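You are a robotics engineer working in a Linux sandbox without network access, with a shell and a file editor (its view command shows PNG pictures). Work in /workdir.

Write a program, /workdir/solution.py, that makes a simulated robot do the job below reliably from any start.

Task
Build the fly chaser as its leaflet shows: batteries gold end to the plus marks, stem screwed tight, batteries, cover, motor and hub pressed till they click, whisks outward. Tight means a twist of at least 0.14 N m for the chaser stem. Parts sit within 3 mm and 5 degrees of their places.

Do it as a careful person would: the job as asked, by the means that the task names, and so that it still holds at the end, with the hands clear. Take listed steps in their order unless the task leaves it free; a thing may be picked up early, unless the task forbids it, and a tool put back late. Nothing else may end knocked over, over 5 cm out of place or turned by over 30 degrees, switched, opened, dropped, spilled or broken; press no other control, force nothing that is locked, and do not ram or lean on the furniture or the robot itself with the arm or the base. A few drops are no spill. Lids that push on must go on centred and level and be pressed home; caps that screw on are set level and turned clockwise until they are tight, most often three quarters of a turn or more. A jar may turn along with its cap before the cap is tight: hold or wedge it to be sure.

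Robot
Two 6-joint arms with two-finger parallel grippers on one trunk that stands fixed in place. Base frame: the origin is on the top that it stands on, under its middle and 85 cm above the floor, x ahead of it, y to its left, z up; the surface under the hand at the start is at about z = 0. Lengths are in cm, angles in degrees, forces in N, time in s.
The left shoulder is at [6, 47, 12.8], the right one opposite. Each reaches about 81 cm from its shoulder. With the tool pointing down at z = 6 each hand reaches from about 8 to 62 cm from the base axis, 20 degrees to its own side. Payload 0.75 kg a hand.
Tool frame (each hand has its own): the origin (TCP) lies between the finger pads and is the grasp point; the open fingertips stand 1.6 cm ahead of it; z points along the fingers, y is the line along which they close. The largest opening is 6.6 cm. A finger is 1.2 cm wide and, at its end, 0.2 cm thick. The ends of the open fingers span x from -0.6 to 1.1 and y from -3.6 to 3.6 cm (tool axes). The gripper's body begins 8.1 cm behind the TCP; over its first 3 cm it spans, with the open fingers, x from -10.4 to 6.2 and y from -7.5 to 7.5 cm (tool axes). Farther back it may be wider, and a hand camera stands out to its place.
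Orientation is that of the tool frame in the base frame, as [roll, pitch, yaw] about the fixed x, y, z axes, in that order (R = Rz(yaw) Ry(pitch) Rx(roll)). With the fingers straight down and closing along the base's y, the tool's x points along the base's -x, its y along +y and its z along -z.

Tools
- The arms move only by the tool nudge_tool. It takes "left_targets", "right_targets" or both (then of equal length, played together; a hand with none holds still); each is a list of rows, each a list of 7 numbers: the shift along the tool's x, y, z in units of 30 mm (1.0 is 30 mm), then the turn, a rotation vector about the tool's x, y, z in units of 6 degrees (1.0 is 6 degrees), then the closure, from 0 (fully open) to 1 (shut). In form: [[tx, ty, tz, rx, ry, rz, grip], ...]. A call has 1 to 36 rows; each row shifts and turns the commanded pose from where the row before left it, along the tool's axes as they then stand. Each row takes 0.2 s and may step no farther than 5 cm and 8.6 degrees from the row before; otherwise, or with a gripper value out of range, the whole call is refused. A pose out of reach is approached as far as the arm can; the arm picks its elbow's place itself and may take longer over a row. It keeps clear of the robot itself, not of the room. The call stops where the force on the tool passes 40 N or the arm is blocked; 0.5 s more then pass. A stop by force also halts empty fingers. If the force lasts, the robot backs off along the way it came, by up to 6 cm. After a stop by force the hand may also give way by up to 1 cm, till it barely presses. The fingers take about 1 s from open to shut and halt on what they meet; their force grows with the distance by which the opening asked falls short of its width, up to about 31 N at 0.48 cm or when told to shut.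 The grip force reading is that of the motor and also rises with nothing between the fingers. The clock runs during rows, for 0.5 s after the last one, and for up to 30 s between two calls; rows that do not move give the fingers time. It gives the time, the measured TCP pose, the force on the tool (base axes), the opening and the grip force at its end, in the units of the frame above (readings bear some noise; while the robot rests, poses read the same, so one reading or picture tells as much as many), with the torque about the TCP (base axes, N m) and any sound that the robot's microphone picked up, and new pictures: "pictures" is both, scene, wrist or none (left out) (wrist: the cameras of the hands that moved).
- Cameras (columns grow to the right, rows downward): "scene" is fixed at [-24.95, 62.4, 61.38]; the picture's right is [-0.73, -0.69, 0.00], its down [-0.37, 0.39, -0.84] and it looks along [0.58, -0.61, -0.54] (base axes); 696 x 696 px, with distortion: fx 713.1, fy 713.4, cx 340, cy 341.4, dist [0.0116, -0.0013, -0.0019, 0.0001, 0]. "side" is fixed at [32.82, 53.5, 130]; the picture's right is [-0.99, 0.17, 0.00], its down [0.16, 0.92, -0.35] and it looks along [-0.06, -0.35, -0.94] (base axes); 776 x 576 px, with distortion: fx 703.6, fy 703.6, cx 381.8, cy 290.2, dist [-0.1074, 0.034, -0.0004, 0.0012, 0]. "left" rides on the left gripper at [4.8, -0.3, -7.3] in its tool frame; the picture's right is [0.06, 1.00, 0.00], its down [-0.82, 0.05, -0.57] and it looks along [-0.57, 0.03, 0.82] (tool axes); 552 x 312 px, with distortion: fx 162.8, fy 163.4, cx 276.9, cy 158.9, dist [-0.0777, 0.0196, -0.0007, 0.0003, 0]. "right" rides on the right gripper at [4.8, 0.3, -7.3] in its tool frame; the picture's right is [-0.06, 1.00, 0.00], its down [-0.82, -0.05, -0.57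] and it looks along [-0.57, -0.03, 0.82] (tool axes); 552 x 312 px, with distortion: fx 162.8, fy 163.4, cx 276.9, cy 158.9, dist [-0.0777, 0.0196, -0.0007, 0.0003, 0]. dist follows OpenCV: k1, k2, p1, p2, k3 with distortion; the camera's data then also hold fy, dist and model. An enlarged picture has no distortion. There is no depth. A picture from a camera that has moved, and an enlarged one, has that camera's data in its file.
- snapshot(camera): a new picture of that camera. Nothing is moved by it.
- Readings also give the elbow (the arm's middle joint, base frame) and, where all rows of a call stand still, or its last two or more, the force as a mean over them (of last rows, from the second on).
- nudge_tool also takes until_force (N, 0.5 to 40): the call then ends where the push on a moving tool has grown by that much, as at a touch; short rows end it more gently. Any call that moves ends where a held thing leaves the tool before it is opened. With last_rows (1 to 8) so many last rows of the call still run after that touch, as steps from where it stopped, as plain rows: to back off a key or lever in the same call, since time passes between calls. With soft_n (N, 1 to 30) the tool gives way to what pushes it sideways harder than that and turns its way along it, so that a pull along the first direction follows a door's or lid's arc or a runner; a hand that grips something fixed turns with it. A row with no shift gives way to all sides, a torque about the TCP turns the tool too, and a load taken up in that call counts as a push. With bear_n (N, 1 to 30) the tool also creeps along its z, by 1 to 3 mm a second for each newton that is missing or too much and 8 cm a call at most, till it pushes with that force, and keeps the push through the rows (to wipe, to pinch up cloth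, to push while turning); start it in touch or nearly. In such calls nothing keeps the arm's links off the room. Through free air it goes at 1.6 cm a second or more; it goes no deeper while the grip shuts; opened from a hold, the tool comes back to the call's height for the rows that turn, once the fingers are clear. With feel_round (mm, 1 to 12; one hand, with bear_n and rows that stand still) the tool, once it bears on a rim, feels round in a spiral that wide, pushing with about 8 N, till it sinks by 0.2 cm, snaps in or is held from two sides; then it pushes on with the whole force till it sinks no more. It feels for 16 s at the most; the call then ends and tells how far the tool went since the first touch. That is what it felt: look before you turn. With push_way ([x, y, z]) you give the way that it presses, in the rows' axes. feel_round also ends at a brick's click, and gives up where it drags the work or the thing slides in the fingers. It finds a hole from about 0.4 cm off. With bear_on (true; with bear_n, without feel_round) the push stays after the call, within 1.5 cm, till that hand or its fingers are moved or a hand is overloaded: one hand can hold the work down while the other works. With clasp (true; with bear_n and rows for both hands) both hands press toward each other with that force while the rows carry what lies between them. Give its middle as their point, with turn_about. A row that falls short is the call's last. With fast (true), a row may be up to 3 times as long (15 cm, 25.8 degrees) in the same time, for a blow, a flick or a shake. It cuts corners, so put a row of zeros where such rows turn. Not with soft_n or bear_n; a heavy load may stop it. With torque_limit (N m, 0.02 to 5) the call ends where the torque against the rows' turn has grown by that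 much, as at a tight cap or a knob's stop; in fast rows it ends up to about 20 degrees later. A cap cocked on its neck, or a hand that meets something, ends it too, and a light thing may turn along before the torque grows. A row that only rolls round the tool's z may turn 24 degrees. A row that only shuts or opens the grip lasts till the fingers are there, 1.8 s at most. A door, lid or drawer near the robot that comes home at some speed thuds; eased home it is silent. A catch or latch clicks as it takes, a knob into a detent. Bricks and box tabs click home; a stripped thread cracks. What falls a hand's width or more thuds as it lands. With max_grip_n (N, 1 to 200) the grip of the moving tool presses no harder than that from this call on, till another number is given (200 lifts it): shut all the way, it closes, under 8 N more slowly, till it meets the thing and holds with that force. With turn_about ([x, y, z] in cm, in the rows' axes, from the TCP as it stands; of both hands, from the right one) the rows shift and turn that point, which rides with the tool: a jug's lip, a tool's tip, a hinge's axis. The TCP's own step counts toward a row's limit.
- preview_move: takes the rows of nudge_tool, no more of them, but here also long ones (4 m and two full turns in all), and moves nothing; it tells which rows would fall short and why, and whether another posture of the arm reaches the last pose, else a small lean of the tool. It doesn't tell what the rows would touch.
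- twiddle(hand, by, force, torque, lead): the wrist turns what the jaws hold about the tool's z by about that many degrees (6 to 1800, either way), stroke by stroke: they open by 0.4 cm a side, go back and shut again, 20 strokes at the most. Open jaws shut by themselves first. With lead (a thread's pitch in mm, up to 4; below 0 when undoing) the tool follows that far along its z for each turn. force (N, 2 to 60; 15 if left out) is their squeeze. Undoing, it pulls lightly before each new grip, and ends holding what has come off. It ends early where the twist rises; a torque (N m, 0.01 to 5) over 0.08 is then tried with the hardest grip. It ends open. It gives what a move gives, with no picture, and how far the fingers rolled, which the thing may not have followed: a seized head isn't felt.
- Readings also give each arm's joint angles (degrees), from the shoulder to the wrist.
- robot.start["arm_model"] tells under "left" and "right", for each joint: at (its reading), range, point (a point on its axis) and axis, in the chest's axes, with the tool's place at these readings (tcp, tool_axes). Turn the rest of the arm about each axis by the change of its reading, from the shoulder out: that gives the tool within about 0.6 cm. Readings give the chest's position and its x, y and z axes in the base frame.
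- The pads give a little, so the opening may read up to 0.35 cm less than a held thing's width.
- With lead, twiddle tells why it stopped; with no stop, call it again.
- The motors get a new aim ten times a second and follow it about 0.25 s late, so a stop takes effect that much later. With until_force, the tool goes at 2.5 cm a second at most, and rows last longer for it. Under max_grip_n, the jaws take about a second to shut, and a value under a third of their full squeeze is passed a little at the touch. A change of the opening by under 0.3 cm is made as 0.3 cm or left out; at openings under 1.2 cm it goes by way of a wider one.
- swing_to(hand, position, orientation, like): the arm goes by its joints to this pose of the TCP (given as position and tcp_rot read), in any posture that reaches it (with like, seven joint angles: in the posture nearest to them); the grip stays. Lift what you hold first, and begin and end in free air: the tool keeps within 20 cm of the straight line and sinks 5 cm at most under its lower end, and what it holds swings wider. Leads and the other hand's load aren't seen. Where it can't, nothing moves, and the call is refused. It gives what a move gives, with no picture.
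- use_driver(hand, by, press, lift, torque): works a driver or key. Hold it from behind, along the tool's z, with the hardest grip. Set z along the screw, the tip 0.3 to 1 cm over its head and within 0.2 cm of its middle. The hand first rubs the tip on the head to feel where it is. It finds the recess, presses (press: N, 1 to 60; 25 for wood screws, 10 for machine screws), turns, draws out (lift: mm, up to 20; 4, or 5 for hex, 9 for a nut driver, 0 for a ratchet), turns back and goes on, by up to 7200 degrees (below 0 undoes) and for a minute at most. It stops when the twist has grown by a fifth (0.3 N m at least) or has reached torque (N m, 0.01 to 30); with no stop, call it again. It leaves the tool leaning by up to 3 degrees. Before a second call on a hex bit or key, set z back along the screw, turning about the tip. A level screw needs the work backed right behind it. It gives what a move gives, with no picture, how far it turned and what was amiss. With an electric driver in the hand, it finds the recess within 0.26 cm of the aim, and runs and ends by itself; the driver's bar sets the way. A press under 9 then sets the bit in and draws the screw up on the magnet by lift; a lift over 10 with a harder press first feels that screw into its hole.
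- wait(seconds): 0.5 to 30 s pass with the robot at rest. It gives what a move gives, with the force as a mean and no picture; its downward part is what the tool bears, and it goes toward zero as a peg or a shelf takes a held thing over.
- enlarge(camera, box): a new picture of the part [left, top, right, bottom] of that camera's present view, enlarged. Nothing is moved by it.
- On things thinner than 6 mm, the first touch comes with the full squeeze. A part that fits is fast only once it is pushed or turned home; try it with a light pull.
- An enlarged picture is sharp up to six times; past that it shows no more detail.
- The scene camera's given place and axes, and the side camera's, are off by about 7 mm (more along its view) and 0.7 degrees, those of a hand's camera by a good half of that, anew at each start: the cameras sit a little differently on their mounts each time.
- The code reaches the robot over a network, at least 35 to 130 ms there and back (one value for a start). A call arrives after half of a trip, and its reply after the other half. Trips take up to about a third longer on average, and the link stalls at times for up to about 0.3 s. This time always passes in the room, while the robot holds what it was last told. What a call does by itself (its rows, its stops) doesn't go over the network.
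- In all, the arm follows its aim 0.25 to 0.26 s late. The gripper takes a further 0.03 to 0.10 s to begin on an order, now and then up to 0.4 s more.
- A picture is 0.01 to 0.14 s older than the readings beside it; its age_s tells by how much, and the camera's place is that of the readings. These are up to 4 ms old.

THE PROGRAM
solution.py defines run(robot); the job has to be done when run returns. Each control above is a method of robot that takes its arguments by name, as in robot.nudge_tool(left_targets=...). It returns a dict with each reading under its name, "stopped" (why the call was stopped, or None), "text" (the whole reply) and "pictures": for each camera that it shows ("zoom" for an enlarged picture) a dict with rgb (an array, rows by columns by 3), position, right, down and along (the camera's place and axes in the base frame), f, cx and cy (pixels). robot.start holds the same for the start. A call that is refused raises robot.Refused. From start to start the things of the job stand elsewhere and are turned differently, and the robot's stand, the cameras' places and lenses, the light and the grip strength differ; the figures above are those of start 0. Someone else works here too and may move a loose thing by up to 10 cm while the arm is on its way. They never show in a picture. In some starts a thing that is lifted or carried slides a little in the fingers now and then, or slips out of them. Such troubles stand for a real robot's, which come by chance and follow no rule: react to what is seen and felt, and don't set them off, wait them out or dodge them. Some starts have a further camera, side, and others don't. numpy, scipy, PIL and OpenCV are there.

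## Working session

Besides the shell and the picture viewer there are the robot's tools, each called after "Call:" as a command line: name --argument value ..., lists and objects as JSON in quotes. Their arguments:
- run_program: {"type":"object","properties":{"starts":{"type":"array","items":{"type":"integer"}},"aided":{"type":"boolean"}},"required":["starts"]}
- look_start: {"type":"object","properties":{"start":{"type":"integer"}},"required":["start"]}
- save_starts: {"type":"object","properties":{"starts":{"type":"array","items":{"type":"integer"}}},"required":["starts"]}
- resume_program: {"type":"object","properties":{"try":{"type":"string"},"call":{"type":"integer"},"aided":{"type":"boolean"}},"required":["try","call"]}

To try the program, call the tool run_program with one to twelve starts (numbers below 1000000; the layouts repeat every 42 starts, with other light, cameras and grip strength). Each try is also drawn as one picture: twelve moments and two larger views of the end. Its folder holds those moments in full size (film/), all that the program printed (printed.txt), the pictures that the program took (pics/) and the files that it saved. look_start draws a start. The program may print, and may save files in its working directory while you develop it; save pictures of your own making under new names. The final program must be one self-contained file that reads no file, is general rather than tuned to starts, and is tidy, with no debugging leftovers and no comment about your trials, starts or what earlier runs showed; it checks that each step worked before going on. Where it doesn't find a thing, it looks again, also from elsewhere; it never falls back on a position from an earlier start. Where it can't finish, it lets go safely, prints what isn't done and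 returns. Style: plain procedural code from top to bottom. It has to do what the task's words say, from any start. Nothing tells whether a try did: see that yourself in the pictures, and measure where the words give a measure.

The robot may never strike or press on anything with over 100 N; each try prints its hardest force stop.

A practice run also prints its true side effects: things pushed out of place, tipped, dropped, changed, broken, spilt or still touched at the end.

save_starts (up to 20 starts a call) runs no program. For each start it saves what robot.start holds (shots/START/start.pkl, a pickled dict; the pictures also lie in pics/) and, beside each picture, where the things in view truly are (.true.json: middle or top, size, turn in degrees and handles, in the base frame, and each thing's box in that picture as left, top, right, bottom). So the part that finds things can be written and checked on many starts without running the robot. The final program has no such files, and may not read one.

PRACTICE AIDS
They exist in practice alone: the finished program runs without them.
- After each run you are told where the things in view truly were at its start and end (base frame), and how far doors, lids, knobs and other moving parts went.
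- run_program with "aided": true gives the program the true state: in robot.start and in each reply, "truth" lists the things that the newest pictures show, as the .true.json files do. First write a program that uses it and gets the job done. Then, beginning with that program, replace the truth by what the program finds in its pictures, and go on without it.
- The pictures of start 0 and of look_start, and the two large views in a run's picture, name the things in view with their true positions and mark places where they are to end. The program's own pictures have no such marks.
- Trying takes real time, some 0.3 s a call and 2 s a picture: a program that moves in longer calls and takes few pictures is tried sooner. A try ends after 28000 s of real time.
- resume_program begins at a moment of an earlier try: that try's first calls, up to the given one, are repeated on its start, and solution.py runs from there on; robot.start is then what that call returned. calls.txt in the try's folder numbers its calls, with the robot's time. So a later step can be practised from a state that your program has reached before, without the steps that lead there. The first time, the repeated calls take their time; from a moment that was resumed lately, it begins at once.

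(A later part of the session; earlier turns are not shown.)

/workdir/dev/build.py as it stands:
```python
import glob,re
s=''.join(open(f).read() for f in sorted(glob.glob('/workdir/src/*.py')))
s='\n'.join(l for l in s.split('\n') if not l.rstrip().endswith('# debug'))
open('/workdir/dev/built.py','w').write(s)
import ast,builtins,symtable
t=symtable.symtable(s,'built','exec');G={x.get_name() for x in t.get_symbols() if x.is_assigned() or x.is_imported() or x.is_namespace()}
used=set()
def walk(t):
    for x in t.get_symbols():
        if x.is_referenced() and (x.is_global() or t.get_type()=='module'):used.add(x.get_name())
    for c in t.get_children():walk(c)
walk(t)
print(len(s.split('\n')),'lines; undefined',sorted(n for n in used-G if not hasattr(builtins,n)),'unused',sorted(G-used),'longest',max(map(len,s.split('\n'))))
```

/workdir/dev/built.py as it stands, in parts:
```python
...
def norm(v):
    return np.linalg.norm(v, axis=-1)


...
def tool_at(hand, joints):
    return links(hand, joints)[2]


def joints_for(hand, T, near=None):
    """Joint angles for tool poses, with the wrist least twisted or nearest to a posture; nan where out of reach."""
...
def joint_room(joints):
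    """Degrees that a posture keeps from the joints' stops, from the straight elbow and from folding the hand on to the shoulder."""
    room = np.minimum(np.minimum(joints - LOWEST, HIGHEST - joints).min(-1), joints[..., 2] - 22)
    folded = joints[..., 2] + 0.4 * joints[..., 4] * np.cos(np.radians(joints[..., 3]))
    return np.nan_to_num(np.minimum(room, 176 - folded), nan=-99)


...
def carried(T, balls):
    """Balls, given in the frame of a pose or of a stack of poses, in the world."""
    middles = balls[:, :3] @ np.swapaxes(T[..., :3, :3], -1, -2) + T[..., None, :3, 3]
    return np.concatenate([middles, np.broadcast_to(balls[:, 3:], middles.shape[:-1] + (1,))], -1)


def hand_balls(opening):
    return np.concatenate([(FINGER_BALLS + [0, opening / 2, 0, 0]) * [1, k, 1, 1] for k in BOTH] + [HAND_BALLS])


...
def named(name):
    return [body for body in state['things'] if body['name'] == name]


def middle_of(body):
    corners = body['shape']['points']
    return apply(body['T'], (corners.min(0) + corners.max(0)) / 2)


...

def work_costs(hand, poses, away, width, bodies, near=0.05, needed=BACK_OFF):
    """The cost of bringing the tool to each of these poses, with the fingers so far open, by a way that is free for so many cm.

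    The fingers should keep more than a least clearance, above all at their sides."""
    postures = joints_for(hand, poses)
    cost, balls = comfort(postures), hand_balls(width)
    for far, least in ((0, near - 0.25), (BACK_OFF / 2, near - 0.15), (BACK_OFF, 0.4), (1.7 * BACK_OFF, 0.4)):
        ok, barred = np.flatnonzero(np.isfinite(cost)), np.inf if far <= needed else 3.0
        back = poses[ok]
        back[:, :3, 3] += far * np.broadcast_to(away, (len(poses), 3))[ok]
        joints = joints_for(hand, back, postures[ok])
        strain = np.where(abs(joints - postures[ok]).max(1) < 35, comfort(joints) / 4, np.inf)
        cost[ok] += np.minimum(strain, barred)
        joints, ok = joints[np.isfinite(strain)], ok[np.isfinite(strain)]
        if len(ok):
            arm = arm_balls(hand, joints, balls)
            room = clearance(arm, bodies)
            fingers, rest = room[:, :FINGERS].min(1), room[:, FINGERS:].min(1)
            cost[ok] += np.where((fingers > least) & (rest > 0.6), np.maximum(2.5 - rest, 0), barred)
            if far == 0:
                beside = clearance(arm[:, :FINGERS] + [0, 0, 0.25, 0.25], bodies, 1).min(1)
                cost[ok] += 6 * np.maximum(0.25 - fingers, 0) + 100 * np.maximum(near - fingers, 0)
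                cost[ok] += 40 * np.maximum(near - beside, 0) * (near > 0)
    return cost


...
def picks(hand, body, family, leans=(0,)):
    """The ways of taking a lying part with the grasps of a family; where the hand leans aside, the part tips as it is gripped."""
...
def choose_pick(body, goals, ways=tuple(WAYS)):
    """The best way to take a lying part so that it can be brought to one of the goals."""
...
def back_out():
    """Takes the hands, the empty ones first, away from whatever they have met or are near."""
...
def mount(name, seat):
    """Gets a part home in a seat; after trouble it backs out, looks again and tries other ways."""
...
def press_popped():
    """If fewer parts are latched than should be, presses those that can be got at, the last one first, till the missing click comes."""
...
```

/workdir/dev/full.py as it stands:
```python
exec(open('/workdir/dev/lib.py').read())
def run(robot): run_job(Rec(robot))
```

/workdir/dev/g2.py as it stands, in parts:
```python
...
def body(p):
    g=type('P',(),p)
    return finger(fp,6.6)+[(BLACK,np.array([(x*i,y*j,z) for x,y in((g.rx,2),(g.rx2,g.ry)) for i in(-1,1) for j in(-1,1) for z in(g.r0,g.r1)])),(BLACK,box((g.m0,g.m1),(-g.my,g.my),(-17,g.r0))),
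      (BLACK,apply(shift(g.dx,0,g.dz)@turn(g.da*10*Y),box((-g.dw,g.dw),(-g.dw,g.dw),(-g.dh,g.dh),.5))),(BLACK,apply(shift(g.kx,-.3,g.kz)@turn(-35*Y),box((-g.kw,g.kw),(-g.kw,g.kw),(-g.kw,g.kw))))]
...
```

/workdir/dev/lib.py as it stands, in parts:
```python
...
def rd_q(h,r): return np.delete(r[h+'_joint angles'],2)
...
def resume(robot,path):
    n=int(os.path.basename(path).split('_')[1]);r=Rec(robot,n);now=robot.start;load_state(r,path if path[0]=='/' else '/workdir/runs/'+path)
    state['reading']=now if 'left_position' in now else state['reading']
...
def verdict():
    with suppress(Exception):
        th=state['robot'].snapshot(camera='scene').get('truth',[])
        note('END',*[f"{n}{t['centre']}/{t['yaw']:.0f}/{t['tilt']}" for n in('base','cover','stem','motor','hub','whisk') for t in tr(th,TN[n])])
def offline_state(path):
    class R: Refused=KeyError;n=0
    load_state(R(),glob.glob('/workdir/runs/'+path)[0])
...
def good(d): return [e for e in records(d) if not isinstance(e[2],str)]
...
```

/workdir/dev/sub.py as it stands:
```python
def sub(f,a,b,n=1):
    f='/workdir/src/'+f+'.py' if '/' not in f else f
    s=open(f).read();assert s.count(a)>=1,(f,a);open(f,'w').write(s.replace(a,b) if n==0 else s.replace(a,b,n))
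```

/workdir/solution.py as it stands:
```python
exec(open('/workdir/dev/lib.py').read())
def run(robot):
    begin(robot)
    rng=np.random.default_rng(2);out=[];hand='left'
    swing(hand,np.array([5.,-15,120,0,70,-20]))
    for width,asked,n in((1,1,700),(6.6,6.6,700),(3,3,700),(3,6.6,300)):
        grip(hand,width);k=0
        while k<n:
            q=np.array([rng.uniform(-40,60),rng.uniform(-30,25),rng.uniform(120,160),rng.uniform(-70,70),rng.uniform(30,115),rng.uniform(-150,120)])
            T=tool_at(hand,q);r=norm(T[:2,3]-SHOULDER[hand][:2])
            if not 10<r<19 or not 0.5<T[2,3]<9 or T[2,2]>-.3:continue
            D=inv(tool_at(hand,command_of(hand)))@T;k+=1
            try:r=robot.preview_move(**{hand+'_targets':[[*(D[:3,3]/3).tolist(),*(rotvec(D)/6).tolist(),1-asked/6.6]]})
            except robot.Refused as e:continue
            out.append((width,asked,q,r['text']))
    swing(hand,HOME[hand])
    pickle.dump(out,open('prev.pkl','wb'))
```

```bash
cd /workdir && cat > /tmp/an8.py <<'EOF'
exec(open('/workdir/dev/lib.py').read())
def foot(h,q,w):
    B=carried(tool_at(h,q),hand_balls(w));r=norm(B[:,:2]-SHOULDER[h][:2])
    o=np.stack([r-11,B[:,2]-8],-1);d=norm(np.maximum(o,0))+np.minimum(o.max(-1),0)-B[:,3]
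    return d[:FINGERS].min().round(2),d[FINGERS:].min().round(2),B[d.argmin()].round(1)
for d,a,b in(('089_start554713',186,228),('086_start8503',190,300)):
    L=good('/workdir/runs/'+d);offline_state(d+'/ck_*_stock.pkl');print(d,state['left']['offsets'])
    last=None
    for k in range(a,b):
        r=L[k][2]
        if 'left_position' not in r:continue
        f=foot('left',rd_q('left',r),r['left_opening'])
        st=[x for x in r if 'reach' in x] or r['stopped']
        if (min(f[:2])<1.5 and (last is None or abs(min(f[:2])-last)>.15)) or st:print(k,L[k][0],rd_q('left',r),r['left_opening'],f,st);last=min(f[:2])
EOF
python3 /tmp/an8.py
```

```text
089_start554713 [ 0.59 -0.39  0.28  0.93 -4.44  0.92]
187 swing_to [ 19.2 -10.2 138.6  -6.9  79.6 -11.1] 6.6 (np.float64(1.44), np.float64(8.0), array([17.6, 42.3,  6.3,  0.1])) None
188 nudge_tool [ 18.5  -8.8 141.5  -7.   75.6 -11. ] 6.6 (np.float64(0.62), np.float64(6.16), array([16.9, 42.7,  4.7,  0.1])) None
191 nudge_tool [ 18.2  -8.6 141.6  -7.   75.2 -11. ] 6.6 (np.float64(0.65), np.float64(6.04), array([17. , 42.8,  4.5,  0.1])) ['left hand out of reach, approached as far as the arm can']
210 nudge_tool [   7.5   -5.7  139.4   -0.3   77.8 -112.5] 2.24 (np.float64(1.23), np.float64(7.13), array([18.3, 45.6,  4.9,  0.1])) None
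213 nudge_tool [   5.5   -4.5  140.5    1.    75.9 -115.8] 2.24 (np.float64(0.9), np.float64(6.25), array([17.9, 45.7,  4. ,  0.1])) None
217 nudge_tool [   5.3   -4.   141.7    1.    74.2 -116. ] 2.24 (np.float64(0.52), np.float64(5.5), array([17.6, 45.7,  3.4,  0.1])) None
220 nudge_tool [   5.2   -3.3  142.5    1.1   72.6 -116. ] 2.24 (np.float64(0.33), np.float64(4.9), array([17.4, 45.7,  2.8,  0.1])) None
223 nudge_tool [   5.2   -2.7  143.1    1.1   71.4 -116. ] 2.23 (np.float64(0.17), np.float64(4.44), array([17.2, 45.8,  2.4,  0.1])) None
227 nudge_tool [   5.2   -2.7  143.2    1.4   71.6 -116. ] 1.29 (np.float64(0.42), np.float64(4.4), array([17.4, 45.4,  2.2,  0.1])) None
086_start8503 [ 0.65 -0.49  0.51  0.94 -4.52  1.06]
192 nudge_tool [  18.3   -9.3  141.9   -6.5   75.4 -101.9] 2.22 (np.float64(1.11), np.float64(6.7), array([18.1, 45.4,  4.8,  0.1])) None
195 nudge_tool [  16.7   -7.2  143.4   -5.9   72.5 -103. ] 2.22 (np.float64(0.64), np.float64(5.4), array([17.7, 45.6,  3.5,  0.1])) None
215 nudge_tool [  16.5   -8.4  140.4   -4.7   74.4 -103. ] 6.58 (np.float64(0.39), np.float64(7.05), array([17.4, 45.8,  5.6,  0.1])) None
231 nudge_tool [  18.8   -9.2  141.9   -6.8   75.4 -101.3] 2.27 (np.float64(1.1), np.float64(6.68), array([18.1, 45.4,  4.8,  0.1])) None
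234 nudge_tool [  16.6   -7.4  143.7   -5.8   72.2 -103.3] 2.27 (np.float64(0.53), np.float64(5.29), array([17.6, 45.6,  3.5,  0.1])) None
269 nudge_tool [   6.5   -5.7  138.9    0.4   78.3 -114.6] 2.27 (np.float64(1.4), np.float64(7.38), array([18.4, 45.6,  5.1,  0.1])) None
272 nudge_tool [   5.7   -5.1  140.7    0.6   75.8 -115.4] 2.27 (np.float64(0.87), np.float64(6.29), array([17.9, 45.8,  4.1,  0.1])) None
275 nudge_tool [   5.7   -4.4  141.5    0.6   74.2 -115.5] 2.27 (np.float64(0.71), np.float64(5.68), array([17.7, 45.8,  3.5,  0.1])) None
277 nudge_tool [   5.7   -4.1  142.1    0.7   73.3 -115.5] 2.27 (np.float64(0.52), np.float64(5.29), array([17.6, 45.8,  3.2,  0.1])) None
279 nudge_tool [   5.6   -3.7  142.8    0.7   72.2 -115.5] 2.27 (np.float64(0.3), np.float64(4.83), array([17.3, 45.8,  2.8,  0.1])) None
281 nudge_tool [   5.6   -3.3  143.4    1.1   71.3 -115.5] 2.27 (np.float64(0.09), np.float64(4.42), array([17.1, 45.7,  2.4,  0.1])) None
282 nudge_tool [   5.6   -3.3  143.5    1.1   71.2 -115.5] 1.3 (np.float64(0.43), np.float64(4.37), array([17.4, 45.4,  2.2,  0.1])) None
283 nudge_tool [   5.6  -12.4  139.1    0.9   83.8 -115. ] 1.3 (np.float64(0.71), np.float64(8.97), array([17.7, 45.5,  7.4,  0.1])) None
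```

```bash
cd /workdir && cp -r src /tmp/src_087 && cat > /tmp/ed.py <<'EOF'
exec(open('/workdir/dev/sub.py').read())
sub('i_grasp','''def work_costs(hand, poses, away, width, bodies, near=0.05, needed=BACK_OFF):''','''def off_foot(hand, postures, balls):
    """How far the robot takes the tool to be from the round space about the arm's foot that it keeps it out of."""
    balls = carried(tool_at(hand, postures - state[hand]['offsets']), balls)
    return (np.maximum(norm(balls[..., :2] - SHOULDER[hand][:2]) - 11, balls[..., 2] - 8) - balls[..., 3]).min(-1)


def work_costs(hand, poses, away, width, bodies, near=0.05, needed=BACK_OFF):''')
sub('i_grasp','''                cost[ok] += 40 * np.maximum(near - beside, 0) * (near > 0)
''','''                cost[ok] += 40 * np.maximum(near - beside, 0) * (near > 0) + 50 * np.maximum(0.8 - off_foot(hand, joints, balls), 0)
''')
EOF
python3 /tmp/ed.py; cat > /tmp/t19.py <<'EOF'
exec(open('/workdir/dev/lib.py').read())
for d in('089_start554713/ck_0176*','086_start8503/ck_01*battery_home.pkl'):
    offline_state(d);body=[b for b in named('battery') if not b.get('fixed')][0];goals=[named('base')[0]['T']@JOINTS['battery']['seats'][1]]
    print(middle_of(body),body['T'][:3,0])
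    for fi,f in enumerate(GRASPS['battery']):
        for p in sorted(picks('left',body,f),key=lambda p:p['cost'])[:4]:
            T=body['T']@p['reach'];q=joints_for('left',T)
            print(fi,round(p['cost'],1),p['grasp'][:3,3],T[:3,2],round(T[2,1],2),p['open'],q,joint_room(q).round(1),off_foot('left',q,hand_balls(p['open'])).round(2))
    p=choose_pick(body,goals);T=body['T']@p['reach'];print(p['way'],p['cost'],p['grasp'][:3,3],T[:3,2])
EOF
python3 /tmp/t19.py
```

```text
[19.57 45.18  0.73] [-0.54 -0.84 -0.02]
1 98.8 [-1.81  0.3   1.43] [-0.27 -0.05 -0.96] -0.21 2.24 [  -1.24  -11.5   148.66    2.74   58.81 -124.57] 3.8 0.01
2 112.7 [0.   0.74 1.18] [-0.33  0.24 -0.91] 0.02 5.8 [ 18.59  -5.96 146.34  -7.71  62.95  -9.21] 4.7 -0.38
2 115.2 [0.   0.38 1.34] [-0.33  0.24 -0.91] -0.02 5.8 [ 18.36  -6.9  146.91  -7.79  63.28 170.57] 4.0 -0.35
two handovers 135.6602091593028 [-1.81  0.3   1.43] [-0.27 -0.05 -0.96]
[19.36 45.08  0.91] [-0.54 -0.84 -0.02]
0 75.3 [-0.35  0.52  1.16] [-0.52 -0.13 -0.84] -0.41 2.24 [  -1.34    0.5   142.1     6.93   69.52 -123.07] 6.3 0.02
0 82.4 [-0.05  0.49  1.11] [-0.44  0.06 -0.9 ] -0.41 2.24 [   8.34   -4.19  144.85    0.44   65.49 -111.97] 5.0 -0.1
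0 83.3 [0.2  0.44 0.99] [-0.33  0.24 -0.91] -0.41 2.24 [ 19.27  -6.8  147.31  -7.37  62.86 -98.6 ] 3.8 -0.1
0 84.5 [-0.2   0.44  0.99] [-0.33  0.24 -0.91] 0.41 2.24 [ 18.24  -6.65 147.12  -7.83  62.81  80.66] 4.0 -0.1
1 34.3 [-1.75  0.49  1.11] [-0.44  0.06 -0.9 ] -0.41 2.24 [   4.57   -3.03  143.33   -1.38   65.82 -114.61] 6.3 0.72
1 40.4 [-1.81  0.59  1.34] [-0.44  0.06 -0.9 ] -0.41 2.24 [   4.58   -3.29  142.97   -1.37   66.45 -114.61] 6.5 0.83
1 45.6 [-1.5   0.44  0.99] [-0.33  0.24 -0.91] -0.41 2.24 [  14.95   -6.08  146.4    -9.28   62.66 -101.7 ] 4.9 0.52
1 47.1 [-1.9   0.54  1.22] [-0.33  0.24 -0.91] 0.41 2.24 [ 14.05  -6.18 145.81  -9.62  63.24  77.54] 5.2 0.74
2 105.7 [0.   0.38 1.34] [-0.33  0.24 -0.91] -0.02 5.8 [ 18.73  -7.56 147.1   -7.55  63.79 170.87] 3.6 -0.4
2 106.2 [0.   0.74 1.18] [-0.33  0.24 -0.91] 0.02 5.8 [ 18.96  -6.61 146.52  -7.47  63.44  -8.91] 4.3 -0.42
relay 55.82424109819561 [-1.75  0.49  1.11] [-0.44  0.06 -0.9 ]
```

```bash
cd /workdir && for d in runs/*_start*; do s=${d##*start}; s=${s%%_*}; if [ $((s % 42)) -eq 19 ] && ls $d/ck_*battery_home.pkl >/dev/null 2>&1; then echo $d $(ls $d/ck_*battery_home.pkl | xargs -n1 basename) $(grep -c TROUBLE $d/log.txt); fi; done; sed -n 20,45p runs/089_start554713/log.txt | cut -c1-250; sed -n 1,108p src/h_room.py
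```

```text
runs/060_start19 ck_0176_battery_home.pkl ck_0429_battery_home.pkl 7
runs/071_start5311 ck_0175_battery_home.pkl ck_0260_battery_home.pkl 0
runs/086_start8503 ck_0181_battery_home.pkl ck_0333_battery_home.pkl 2
runs/089_start554713 ck_0176_battery_home.pkl ck_0281_battery_home.pkl 1
156 creep 66:1,2/0 46:2,-7/0 32:-1,-2/0 [ 0.02 -0.02 -0.06]
159 cmp 0.62 0.75 held [-0.01 -0.03 -0.01 -0.19 -0.59  0.94] on [-0.04  0.04  0.01  0.06  0.36  0.03]
159 misfit [0.   0.04 0.75] 1.55
162 creep 55:1,4/0 46:-2,5/-1 26:5,1/0 [0.05 0.07 0.08]
162 push [ 0.06  0.07 -0.47 -0.05  0.94  1.32] [0.7 0.1 1.9]
163 nudge_tool {'heard': 'snap'}
176 lying 0.7
176 battery  m0.70 d[ 0.91 -0.36  0.17] yaw -1 tilt 2/13
176   by board 0.71 [ 0.04 -0.18  0.28 -0.    0.   -0.04]
176   by base 0.81 [ 0.   -0.04 -0.    0.24  0.33 -0.16]
176 misfit [0.01 0.06 0.08] 0.88
176 HOME battery [([18.1, 45.2, 0.7], -121.0, 79), ([25.4, 20.6, 4.1], -180.0, 13)]
185 lying 0.79
185 battery  m0.79 d[ 1.31 -0.17  0.1 ] yaw -2 tilt 0/79
185 misfit [  7.01 -27.97  -3.1 ] 57.42
185 plan left relay 45.93 [0.   0.74 1.18] [-0.34  0.22 -0.91] 5.0 1.6 
190 hover 0.75 121 [ 0.02 -0.03  0.19  0.13 -0.1  -0.08]
191 TROUBLE left hand out of reach, approached as far as the arm can
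198 chaser 0.6 [-0.01  0.   -0.02  0.38 -0.14 -0.51]
207 lying 0.81
207 battery  m0.81 d[ 1.32 -0.17  0.1 ] yaw -2 tilt 1/79
207 misfit [  7.23 -27.93  -3.23] 57.63
207 plan left direct 57.11 [-0.11  0.59  1.34] [-0.44  0.05 -0.9 ] 1.44 0.8 
212 hover 0.85 113 [ 0.15  0.02  0.15 -1.82  1.15  0.84]
226 creep 187:3,5/0 163:0,3/0 150:-8,0/0 131:-4,-3/0 109:7,-2/0 93:8,-4/0 73:-3,-1/0 48:-3,-6/0 33:0,-3/0 16:-10,-2/0 2:-10,-4/4 2:-10,-5/4 2:-11,-4/1 [-0.1  -0.05  0.02]
227 shut 1.29 33.0


# ---------------------------------------------------------------------------
# Getting to know the table: survey, calibration and the things that stand about
# ---------------------------------------------------------------------------

# Places of the tool for the survey: x, y toward the hand's own side, z, and how far it leans forward.
SURVEY = dict(left=[(18, 33, 25, 0), (33, 36, 27, 15), (25, 28, 31, 50), (35, 15, 26, 15), (18, 10, 25, 0)],
              right=[(18, 20, 25, 0), (33, 22, 27, 15), (25, 8, 31, 50), (35, 3, 26, 15), (18, -1, 25, 0)])


def zone(x, y, z, T=np.eye(4), name='zone'):
    """A box that the arms keep out of."""
    return dict(name=name, shape=make_shape([(HIDDEN, box(x, y, z))]), T=T)


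def wide_views(hand):
    """Two pictures that cover what the camera sees above the fingers."""
    return [picture(hand, (column, 0), 150) for column in (150, 402)]


def survey():
    """Pictures of the whole table by the empty hands; after trouble they are taken from other places."""
    views = []
    for hand in [hand for hand in HANDS if state[hand]['held'] is None]:
        park(OTHER[hand])
        grip(hand, FULL_OPENING)
        for x, y, z, tilt in SURVEY[hand]:
            T = pose(rot(-tilt * Y) @ DOWN, (x, y * np.sign(SHOULDER[hand][1]), z))
            T = moved(T, min(state['doubt'], 3) * state['random'].uniform(-1, 1, 6) * [1, 1.5, 0, 2, 2, 10])
            postures = joints_for(hand, np.array([shift(-0.5 * up, 0, up) @ T for up in (0, 4, 8, 12)]))
            postures = postures[joint_room(postures) > 3]
            for joints in postures[room_at(hand, postures, obstacles(hand)) > 3][:1]:
                with suppress(NoWay):
                    travel(hand, joints)
                    views += wide_views(hand)
    if not views:
        raise Trouble('there is no room to look from')
    return views


def circle_base(base):
    """Close-ups of the base from postures that differ as much as they can."""
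    views, weights = [], [2, 2, 2, 1, 1, 0.7]
    for hand in HANDS[::-1]:
        park(OTHER[hand])
        used = [posture(hand)]
        for _ in range(6):
            postures = viewpoints(hand, middle_of(base), (21, 33), (40, 90))[0]
            novelty = cdist(postures * weights, np.array(used) * weights).min(1)
            for k in np.argsort(0.15 * effort(hand, postures) - np.minimum(novelty, 90))[:1]:
                used.append(postures[k])
                travel(hand, postures[k])
                views += [close_up(hand, corners_of(base), 3.5), picture(hand)]
    return views[::2], views[1::2]


def slid_pose(views, body, radius, yaws):
    """The likeliest pose of a big thing that may be slid within a radius, and turned by these yaws."""
    poses = [moved(body['T'], np.r_[0, 0, 0, yaw * Z]) for yaw in yaws]
    return max(search(views, body['shape'], poses, disc_of(radius, 0.7), 0.8), key=lambda guess: guess[0])[1]


def find_furniture(views, name, point, radius, yaws):
    """Looks for a big thing that stands level on the table near a point."""
    body = make_body(name, shift(*point[:2], 0))
    views = best_views(views, skin_of(body), 6)
    body['T'] = slid_pose(views, body, radius, yaws)
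    return body if refine(views, body, 14, ((2, 2, 0.1), (0.3, 0.3, 4))) > 0.3 else None


def calibrate(views):
    """Finds the joints' offsets, the base and the board.  Returns all the views that were used."""
    bases = [base for view in views for base in islice(candidates([view], 'base'), 1)]
    if not bases:
        raise Trouble('the base is not in sight')
    base = max(bases, key=lambda body: body['proof'])
    close, wide = circle_base(base)
    sightings = [s for view in close for s in sighting(view, base, 6)]
    if min(sum(s['hand'] == hand for s in sightings) for hand in HANDS) < 4:
        raise Trouble('the base did not show in enough pictures')
    solve_offsets(sightings, [base])
    for view in views + close + wide:
        place_view(view)
    wood = cv2.blur(paint_map(views, WOOD), (int(62 / CELL), int(23 / CELL)), borderType=cv2.BORDER_CONSTANT)
    board = find_furniture(views, 'board', GROUND.reshape(-1, 3)[wood.argmax()], 4, range(-6, 7, 2))
    if board is None:
        raise Trouble('the board is not in sight')
    sightings = [s for view in close for s in sighting(view, base, 0)] + [s for view in wide + views for s in sighting(view, board, 1)]
    misfits = solve_offsets(sightings, [base, board])
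    note('cal',len(sightings),misfits.round(0),state['left']['offsets'],state['right']['offsets'])  # debug
    if min(sum(s['hand'] == hand and s['body'] is base and m < 8 for s, m in zip(sightings, misfits)) for hand in HANDS) < 4:
        raise Trouble('the sightings of the base do not agree')
    state['things'] += [board, base]
    return [place_view(view) for view in views + wide]


def furnish(views):
    """Adds what stands behind the board, and keeps the arms high beyond its ends and where nothing was made out."""
    board = named('board')[0]['T']
    things = [zone((-13, 3), (43, 90), (0, 11), board), zone((3, 50), (51, 90), (0, 30), board),
              zone((8, 18), (-80, -38), (0, 4), board), zone((18, 40), (-80, -33), (0, 19), board)]
    for name, x, y, radius, yaw, unseen in (('leaflet', 26, -10, 8, 9, ((13, 40), (-35, 14), (0, 27))),
                                            ('scale', 27, 22, 10, 20, ((13, 45), (10, 35), (0, 21))),
                                            ('printer', 26, 41, 5, 6, ((9, 40), (33, 51), (0, 11)))):
        body = find_furniture(views, name, apply(board, (x, y, 0)), radius, np.linspace(-yaw, yaw, 7))
        things.append(zone(*unseen, board) if body is None else body)
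    return things
```

```bash
cd /workdir && cat > dev/x_bat2.py <<'EOF'
exec(open('/workdir/dev/lib.py').read())
CK={19:'060_start19/ck_0176*',5311:'071_start5311/ck_0175*',8503:'086_start8503/ck_0181*',554713:'089_start554713/ck_0176*'}
def run(robot):
    s=int(os.getcwd().split('start')[-1].split('_')[0].split('/')[0])
    resume(robot,glob.glob('/workdir/runs/'+CK[s])[0])
    try:
        mount('battery',JOINTS['battery']['seats'][1]);press_popped()
    except Trouble as e:print('gave up',e)
    back_out();verdict()
EOF
cp dev/x_bat2.py solution.py
```

```text
(no output)
```

Call:
resume_program --try "089_start554713" --call 176 --aided true

```text
start 554713: the program ran to its end; ended at 315 s after 137 calls; force stops 0; side effects: none; picture: runs/093_start554713/film.png
truly, at the start (base frame, cm): fly chaser base middle [22.4, 18.9, 2.8], turned -179.0 degrees; pink fly whisk middle [31.1, 41.2, 1.2], turned 99.0 degrees; pink fly whisk middle [34.9, 29.8, 2.4], turned 3.0 degrees; chaser battery middle [18.0, 45.2, 0.7], turned -122.0 degrees; chaser battery middle [21.0, 27.7, 1.5], turned 119.0 degrees; battery cover middle [26.1, -3.1, 2.8], turned -27.0 degrees; chaser stem middle [37.7, -4.0, 7.5], turned 90.0 degrees; motor head middle [40.1, 0.9, 2.4], turned -171.0 degrees; red rotor hub middle [24.8, -18.1, 1.6], turned 27.0 degrees; small parts board middle [32.2, 11.0, 1.6], turned -90.0 degrees; fly chaser leaflet middle [55.6, 0.5, 13.3], turned -90.0 degrees; order card middle [28.0, -27.0, 0.0], turned -90.0 degrees; market dial scale pan middle [64.3, 33.2, 20.3], slid to -0.0 (shut 0.0, open 1.6); cookie can lid middle [26.5, 48.5, 0.2], turned 90.0 degrees; label printer print button middle [51.0, 49.5, 7.8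], slid to -0.0 (shut 0.0, open 0.2); market dial scale middle [64.0, 33.2, 8.5], turned -94.0 degrees
truly, at the end (base frame, cm): fly chaser base middle [22.4, 18.9, 2.8], turned -179.0 degrees; pink fly whisk middle [31.1, 41.2, 1.2], turned 100.0 degrees; pink fly whisk middle [34.9, 29.8, 2.4], turned 3.0 degrees; chaser battery middle [25.4, 17.4, 4.1], turned -179.0 degrees; chaser battery middle [25.4, 20.6, 4.1], turned -180.0 degrees; battery cover middle [26.1, -3.1, 2.8], turned -27.0 degrees; chaser stem middle [37.7, -4.0, 7.5], turned 90.0 degrees; motor head middle [40.1, 0.9, 2.4], turned -171.0 degrees; red rotor hub middle [24.8, -18.1, 1.6], turned 27.0 degrees; small parts board middle [32.2, 11.0, 1.6], turned -90.0 degrees; cookie can lid middle [26.5, 48.5, 0.2], turned 90.0 degrees; wafer rolls bag middle [32.0, -43.9, 1.3]; order card middle [28.0, -27.0, 0.0], turned -90.0 degrees; empty cookie can middle [27.0, 59.0, 5.0], turned 90.0 degrees; label printer print button middle [51.0, 49.5, 7.8], slid to -0.0 (shut 0.0, open 0.2); impulse bag sealer press arm middle [55.0, -36.4, 13.2], turned to -24.0 degrees (shut -24.0, open 0.0)
truly, parts that move: market dial scale pan slides from 0 (shut) to 16 (open) mm: -0 at the start, -0 to -0 on the way, -0 at the end; label printer print button slides from 0 (shut) to 2 (open) mm: -0 at the start, -0 to -0 on the way, -0 at the end; impulse bag sealer press arm turns from -24 (shut) to 0 (open) degrees: -24 at the start, -24 to -24 on the way, -24 at the end; impulse bag sealer film dial turns from 0 (shut) to 90 (open) degrees: 0 at the start, 0 to 0 on the way, 0 at the end; label printer roll cover turns from 0 (shut) to 100 (open) degrees: -0 at the start, -0 to -0 on the way, -0 at the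 end
```

Call:
resume_program --try "086_start8503" --call 181 --aided true

```text
start 8503: the program ran to its end; ended at 323 s after 127 calls; force stops 0; side effects: none; picture: runs/094_start8503/film.png
truly, at the start (base frame, cm): fly chaser base middle [22.4, 18.9, 2.8], turned -179.0 degrees; pink fly whisk middle [31.2, 41.2, 1.2], turned 99.0 degrees; pink fly whisk middle [34.9, 29.7, 2.4], turned 3.0 degrees; chaser battery middle [18.1, 45.2, 0.7], turned -122.0 degrees; chaser battery middle [21.0, 27.7, 1.5], turned 119.0 degrees; battery cover middle [26.1, -3.1, 2.8], turned -27.0 degrees; chaser stem middle [37.7, -4.0, 7.5], turned 90.0 degrees; motor head middle [40.1, 0.8, 2.4], turned -171.0 degrees; red rotor hub middle [24.8, -18.1, 1.6], turned 27.0 degrees; impulse bag sealer film dial middle [49.9, -54.5, 5.6], turned to 0.0 degrees (shut 0.0, open 90.0); impulse bag sealer press arm middle [55.0, -36.4, 13.2], turned to -24.0 degrees (shut -24.0, open 0.0); wafer rolls bag middle [31.9, -43.9, 1.3]; impulse bag sealer middle [50.0, -40.0, 4.3], turned -90.0 degrees; order card middle [28.0, -27.0, 0.0], turned -90.0 degrees; small parts board middle [32.2, 11.0, 1.6], turned -90.0 degrees; ribbon reel middle [47.0, -70.0, 1.1], turned 90.0 degrees
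truly, at the end (base frame, cm): fly chaser base middle [22.4, 18.9, 2.8], turned -179.0 degrees; pink fly whisk middle [31.2, 41.2, 1.2], turned 100.0 degrees; pink fly whisk middle [35.0, 29.7, 2.4], turned 3.0 degrees; chaser battery middle [25.4, 17.4, 4.1], turned -179.0 degrees; chaser battery middle [25.4, 20.5, 4.1], turned -178.0 degrees; battery cover middle [26.1, -3.1, 2.8], turned -27.0 degrees; chaser stem middle [37.7, -4.0, 7.5], turned 90.0 degrees; motor head middle [40.1, 0.8, 2.4], turned -171.0 degrees; red rotor hub middle [24.8, -18.1, 1.6], turned 26.0 degrees; small parts board middle [32.2, 11.0, 1.6], turned -90.0 degrees; wafer rolls bag middle [31.9, -43.9, 1.3]; order card middle [28.0, -27.0, 0.0], turned -90.0 degrees; fly chaser leaflet middle [55.6, 0.4, 13.3], turned -90.0 degrees; cookie can lid middle [26.5, 48.5, 0.2], turned 90.0 degrees; impulse bag sealer press arm middle [55.0, -36.4, 13.2], turned to -24.0 degrees (shut -24.0, open 0.0); impulse bag sealer film dial middle [49.9, -54.5, 5.6], turned to 0.0 degrees (shut 0.0, open 90.0)
truly, parts that move: impulse bag sealer film dial turns from 0 (shut) to 90 (open) degrees: 0 at the start, 0 to 0 on the way, 0 at the end; impulse bag sealer press arm turns from -24 (shut) to 0 (open) degrees: -24 at the start, -24 to -24 on the way, -24 at the end; label printer print button slides from 0 (shut) to 2 (open) mm: -0 at the start, -0 to -0 on the way, -0 at the end; market dial scale pan slides from 0 (shut) to 16 (open) mm: -0 at the start, -0 to -0 on the way, -0 at the end; label printer roll cover turns from 0 (shut) to 100 (open) degrees: -0 at the start, -0 to -0 on the way, -0 at the end
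```

```bash
cd /workdir; for d in runs/093_start554713 runs/094_start8503; do grep -v "cmp\|held" $d/log.txt | cut -c1-230 | head -40; echo; done
```

```text
185 lying 0.8
185 battery  m0.80 d[ 1.3  -0.16  0.11] yaw -2 tilt 0/79
185 misfit [  7.02 -27.98  -3.08] 57.41
185 plan left relay 76.79 [-1.81  0.59  1.34] [-0.45  0.04 -0.89] 1.44 0.8 
190 hover 0.82 110 [ 0.11 -0.01  0.07 -1.85  1.17  1.08]
204 creep 179:-4,2/0 159:-4,-2/1 144:-6,-2/1 127:-3,-4/1 93:6,-6/2 76:-2,-7/1 59:-2,-6/1 37:4,-2/1 15:2,-3/0 15:0,-2/8 13:-1,-1/13 12:-2,-1/16 12:-3,-1/17 [-0.08 -0.   -0.1 ]
205 shut 1.31 32.7
208 carry left relay 23.03
208 lay [38.48 19.47  1.72] [-0.4   0.05  0.91]
236 creep 138:12,-10/0 119:14,-12/0 105:7,-2/0 85:8,-2/0 55:0,1/0 48:-12,-1/0 28:1,-6/0 27:0,-4/4 27:-2,-3/8 27:-3,-1/9 [-0.05  0.01 -0.27]
246 lying 0.61
246 battery  m0.61 d[ 0.92 -0.42  0.19] yaw -1 tilt 24/90
246 misfit [-12.22  -2.32  -2.8 ] 82.16
246 plan left direct 1.82 [-0.2   0.44  0.99] [ 0.01  0.   -1.  ] 1.44 1.8 
251 hover 0.86 122 [ 0.   -0.11  0.11  0.85 -0.13  0.32]
261 creep 185:-13,-14/0 164:-4,-10/0 138:-1,-4/0 117:7,-1/-1 94:7,1/0 76:6,2/0 50:8,4/0 39:-6,11/0 18:-11,5/0 [-0.03 -0.    0.06]
262 shut 1.29 32.2
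265 carry left direct 0.58
285 creep 71:-14,14/0 58:-12,12/0 20:-4,3/0 7:-5,6/0 [-0.03  0.04 -0.02]
290 creep 82:-2,3/0 68:3,0/-1 42:3,0/0 33:6,-2/0 11:2,3/0 [0.02 0.1  0.13]
293 misfit [0.03 0.06 0.54] 0.4
296 creep 34:3,6/0 23:1,5/0 11:6,-3/0 [-0.01 -0.02  0.14]
296 push [ 0.01 -0.02 -0.41 -0.52  0.52 -0.09] [0.3 0.7 5.5]
297 nudge_tool {'heard': 'snap'}
310 lying 0.63
310 battery  m0.63 d[ 0.93 -0.3   0.21] yaw -1 tilt 24/90
310   by base 0.66 [-0.01  0.    0.07  0.96  0.59 -0.03]
310 misfit [ 0.01 -0.05  0.09] 0.86
310 HOME battery [([25.4, 17.4, 4.1], -179.0, 90), ([25.4, 20.6, 4.1], -180.0, 13)]
313 END base[22.4, 18.9, 2.8]/-179/2 cover[26.1, -3.1, 2.8]/-27/0 stem[37.7, -4.0, 7.5]/90/0 motor[40.1, 0.9, 2.4]/-171/90 hub[24.8, -18.1, 1.6]/27/0 whisk[31.1, 41.2, 1.2]/100/20 whisk[34.9, 29.8, 2.4]/3/0

189 lying 0.71
189 battery  m0.71 d[ 1.23 -0.2   0.11] yaw -1 tilt 0/79
189 misfit [  7.01 -27.91  -3.2 ] 57.5
189 plan left relay 62.68 [-1.81  0.59  1.34] [-0.45  0.04 -0.89] 1.44 0.8 
194 hover 0.84 107 [ 0.13  0.    0.1  -1.01  0.65  0.77]
205 creep 191:7,-11/0 170:0,-5/0 155:1,-8/-1 134:-5,-7/0 121:4,10/0 97:0,10/0 74:-5,-3/0 52:-2,-1/0 36:1,0/0 12:0,-2/0 [-0.04 -0.02 -0.02]
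206 shut 1.32 33.0
209 carry left relay 21.59
209 lay [38.42 17.41  1.72] [-0.39 -0.11  0.91]
223 creep 142:-1,-10/0 115:4,-1/0 107:8,-2/0 84:3,0/0 65:-1,4/0 44:-3,4/0 34:-3,4/1 35:-6,7/6 34:-8,9/10 [-0.1   0.12 -0.32]
233 lying 0.59
233 battery  m0.59 d[ 0.86 -0.4   0.27] yaw -1 tilt 24/111
233 misfit [-12.17  -0.03  -2.75] 105.99
233 plan left direct 1.09 [-0.2   0.32  0.71] [ 0.  0. -1.] 1.44 1.8 
238 hover 0.86 122 [ 0.02 -0.11  0.07  1.14  0.34  0.05]
251 creep 192:-9,5/0 188:-20,17/1 169:-13,13/1 152:-8,11/0 151:-13,17/2 114:-9,0/0 102:-6,0/2 78:3,11/1 55:13,-2/1 28:14,-2/0 13:3,5/1 2:-7,12/1 [0.02 0.04 0.09]
252 shut 1.3 33.5
255 carry left direct 1.22
276 creep 84:-5,14/0 70:-4,14/0 47:-1,-1/0 32:-2,0/0 8:-1,-1/0 [-0.01  0.02  0.09]
280 creep 71:0,1/0 54:0,-2/0 33:-1,-1/0 14:-9,0/1 [-0.07 -0.    0.09]
283 misfit [-0.04 -0.06  0.58] 1.27
285 creep 38:-4,-6/0 23:-4,-6/1 [ 0.1  -0.05  0.1 ]
285 push [ 0.12 -0.05 -0.45 -0.18  0.78 -0.15] [-0.7  1.1  1.7]
288 push [ 0.14 -0.06 -0.38 -0.33  0.88  0.17] [-2.8  2.   5.8]
291 push [ 0.12 -0.05 -0.38 -0.36  1.07  0.37] [-0.4 -4.  11.1]
292 nudge_tool {'heard': 'snap'}
305 lying 0.65
305 battery  m0.65 d[ 0.83 -0.3   0.08] yaw -1 tilt 24/110
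305   by base 0.69 [-0.01  0.02 -0.01  0.57  0.41 -0.1 ]
305 misfit [ 0.02 -0.    0.02] 0.38
305 HOME battery [([25.4, 17.4, 4.1], -179.0, 110), ([25.4, 20.5, 4.1], -178.0, 12)]
308 END base[22.4, 18.9, 2.8]/-179/2 cover[26.1, -3.1, 2.8]/-27/0 stem[37.7, -4.0, 7.5]/90/0 motor[40.1, 0.8, 2.4]/-171/90 hub[24.8, -18.1, 1.6]/26/0 whisk[31.2, 41.2, 1.2]/100/20 whisk[35.0, 29.7, 2.4]/3/0
```

```bash
cd /workdir && python3 dev/build.py && cp dev/built.py dev/sol_095.py && cp dev/full.py solution.py && cat dev/sum.sh dev/chk2.py | head -70; df -h /workdir | tail -1; du -sh runs
```

```text
2405 lines; undefined [] unused ['clear_of_hand', 'run'] longest 148
#!/bin/bash
cd /workdir/runs
for d in $1*; do echo "== $d"; grep 'TROUBLE\|END\|HOME' $d/log.txt | cut -c1-330 | sed 's/HOME \([a-z]*\).*/\1/; s/TROUBLE/!/' | tr '\n' ';'; echo; done
"""like chk.py, from the recorded truth of aided dev runs"""
import sys,subprocess
exec(open('/workdir/dev/lib.py').read())
out=''
for d in sorted(glob.glob('/workdir/runs/'+sys.argv[1]+'*')):
    f=sorted(glob.glob(d+'/rec*.pkl'))[-1];F_=open(f,'rb');L=[]
    while True:
        try:L.append(pickle.load(F_))
        except EOFError:break
    known={}
    for e in L:
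        if not isinstance(e[2],str):
            for n in TN:
                t=tr(e[2].get('truth',[]),TN[n])
                if len(t)==(2 if n in('whisk','battery') else 1):known[n]=t
    try:out+=d.split('/')[-1]+';'+';'.join(' '.join(map(str,t['centre'])) for n in('base','whisk','battery','cover','stem','motor','hub') for t in known[n])+'\n'
    except KeyError as e:print(d,'missing',e)
print(subprocess.run(['python3','/workdir/dev/chk.py'],input=out,text=True,capture_output=True).stdout)
/dev/vda        252G   28G   54G  34% /
26G	runs
```

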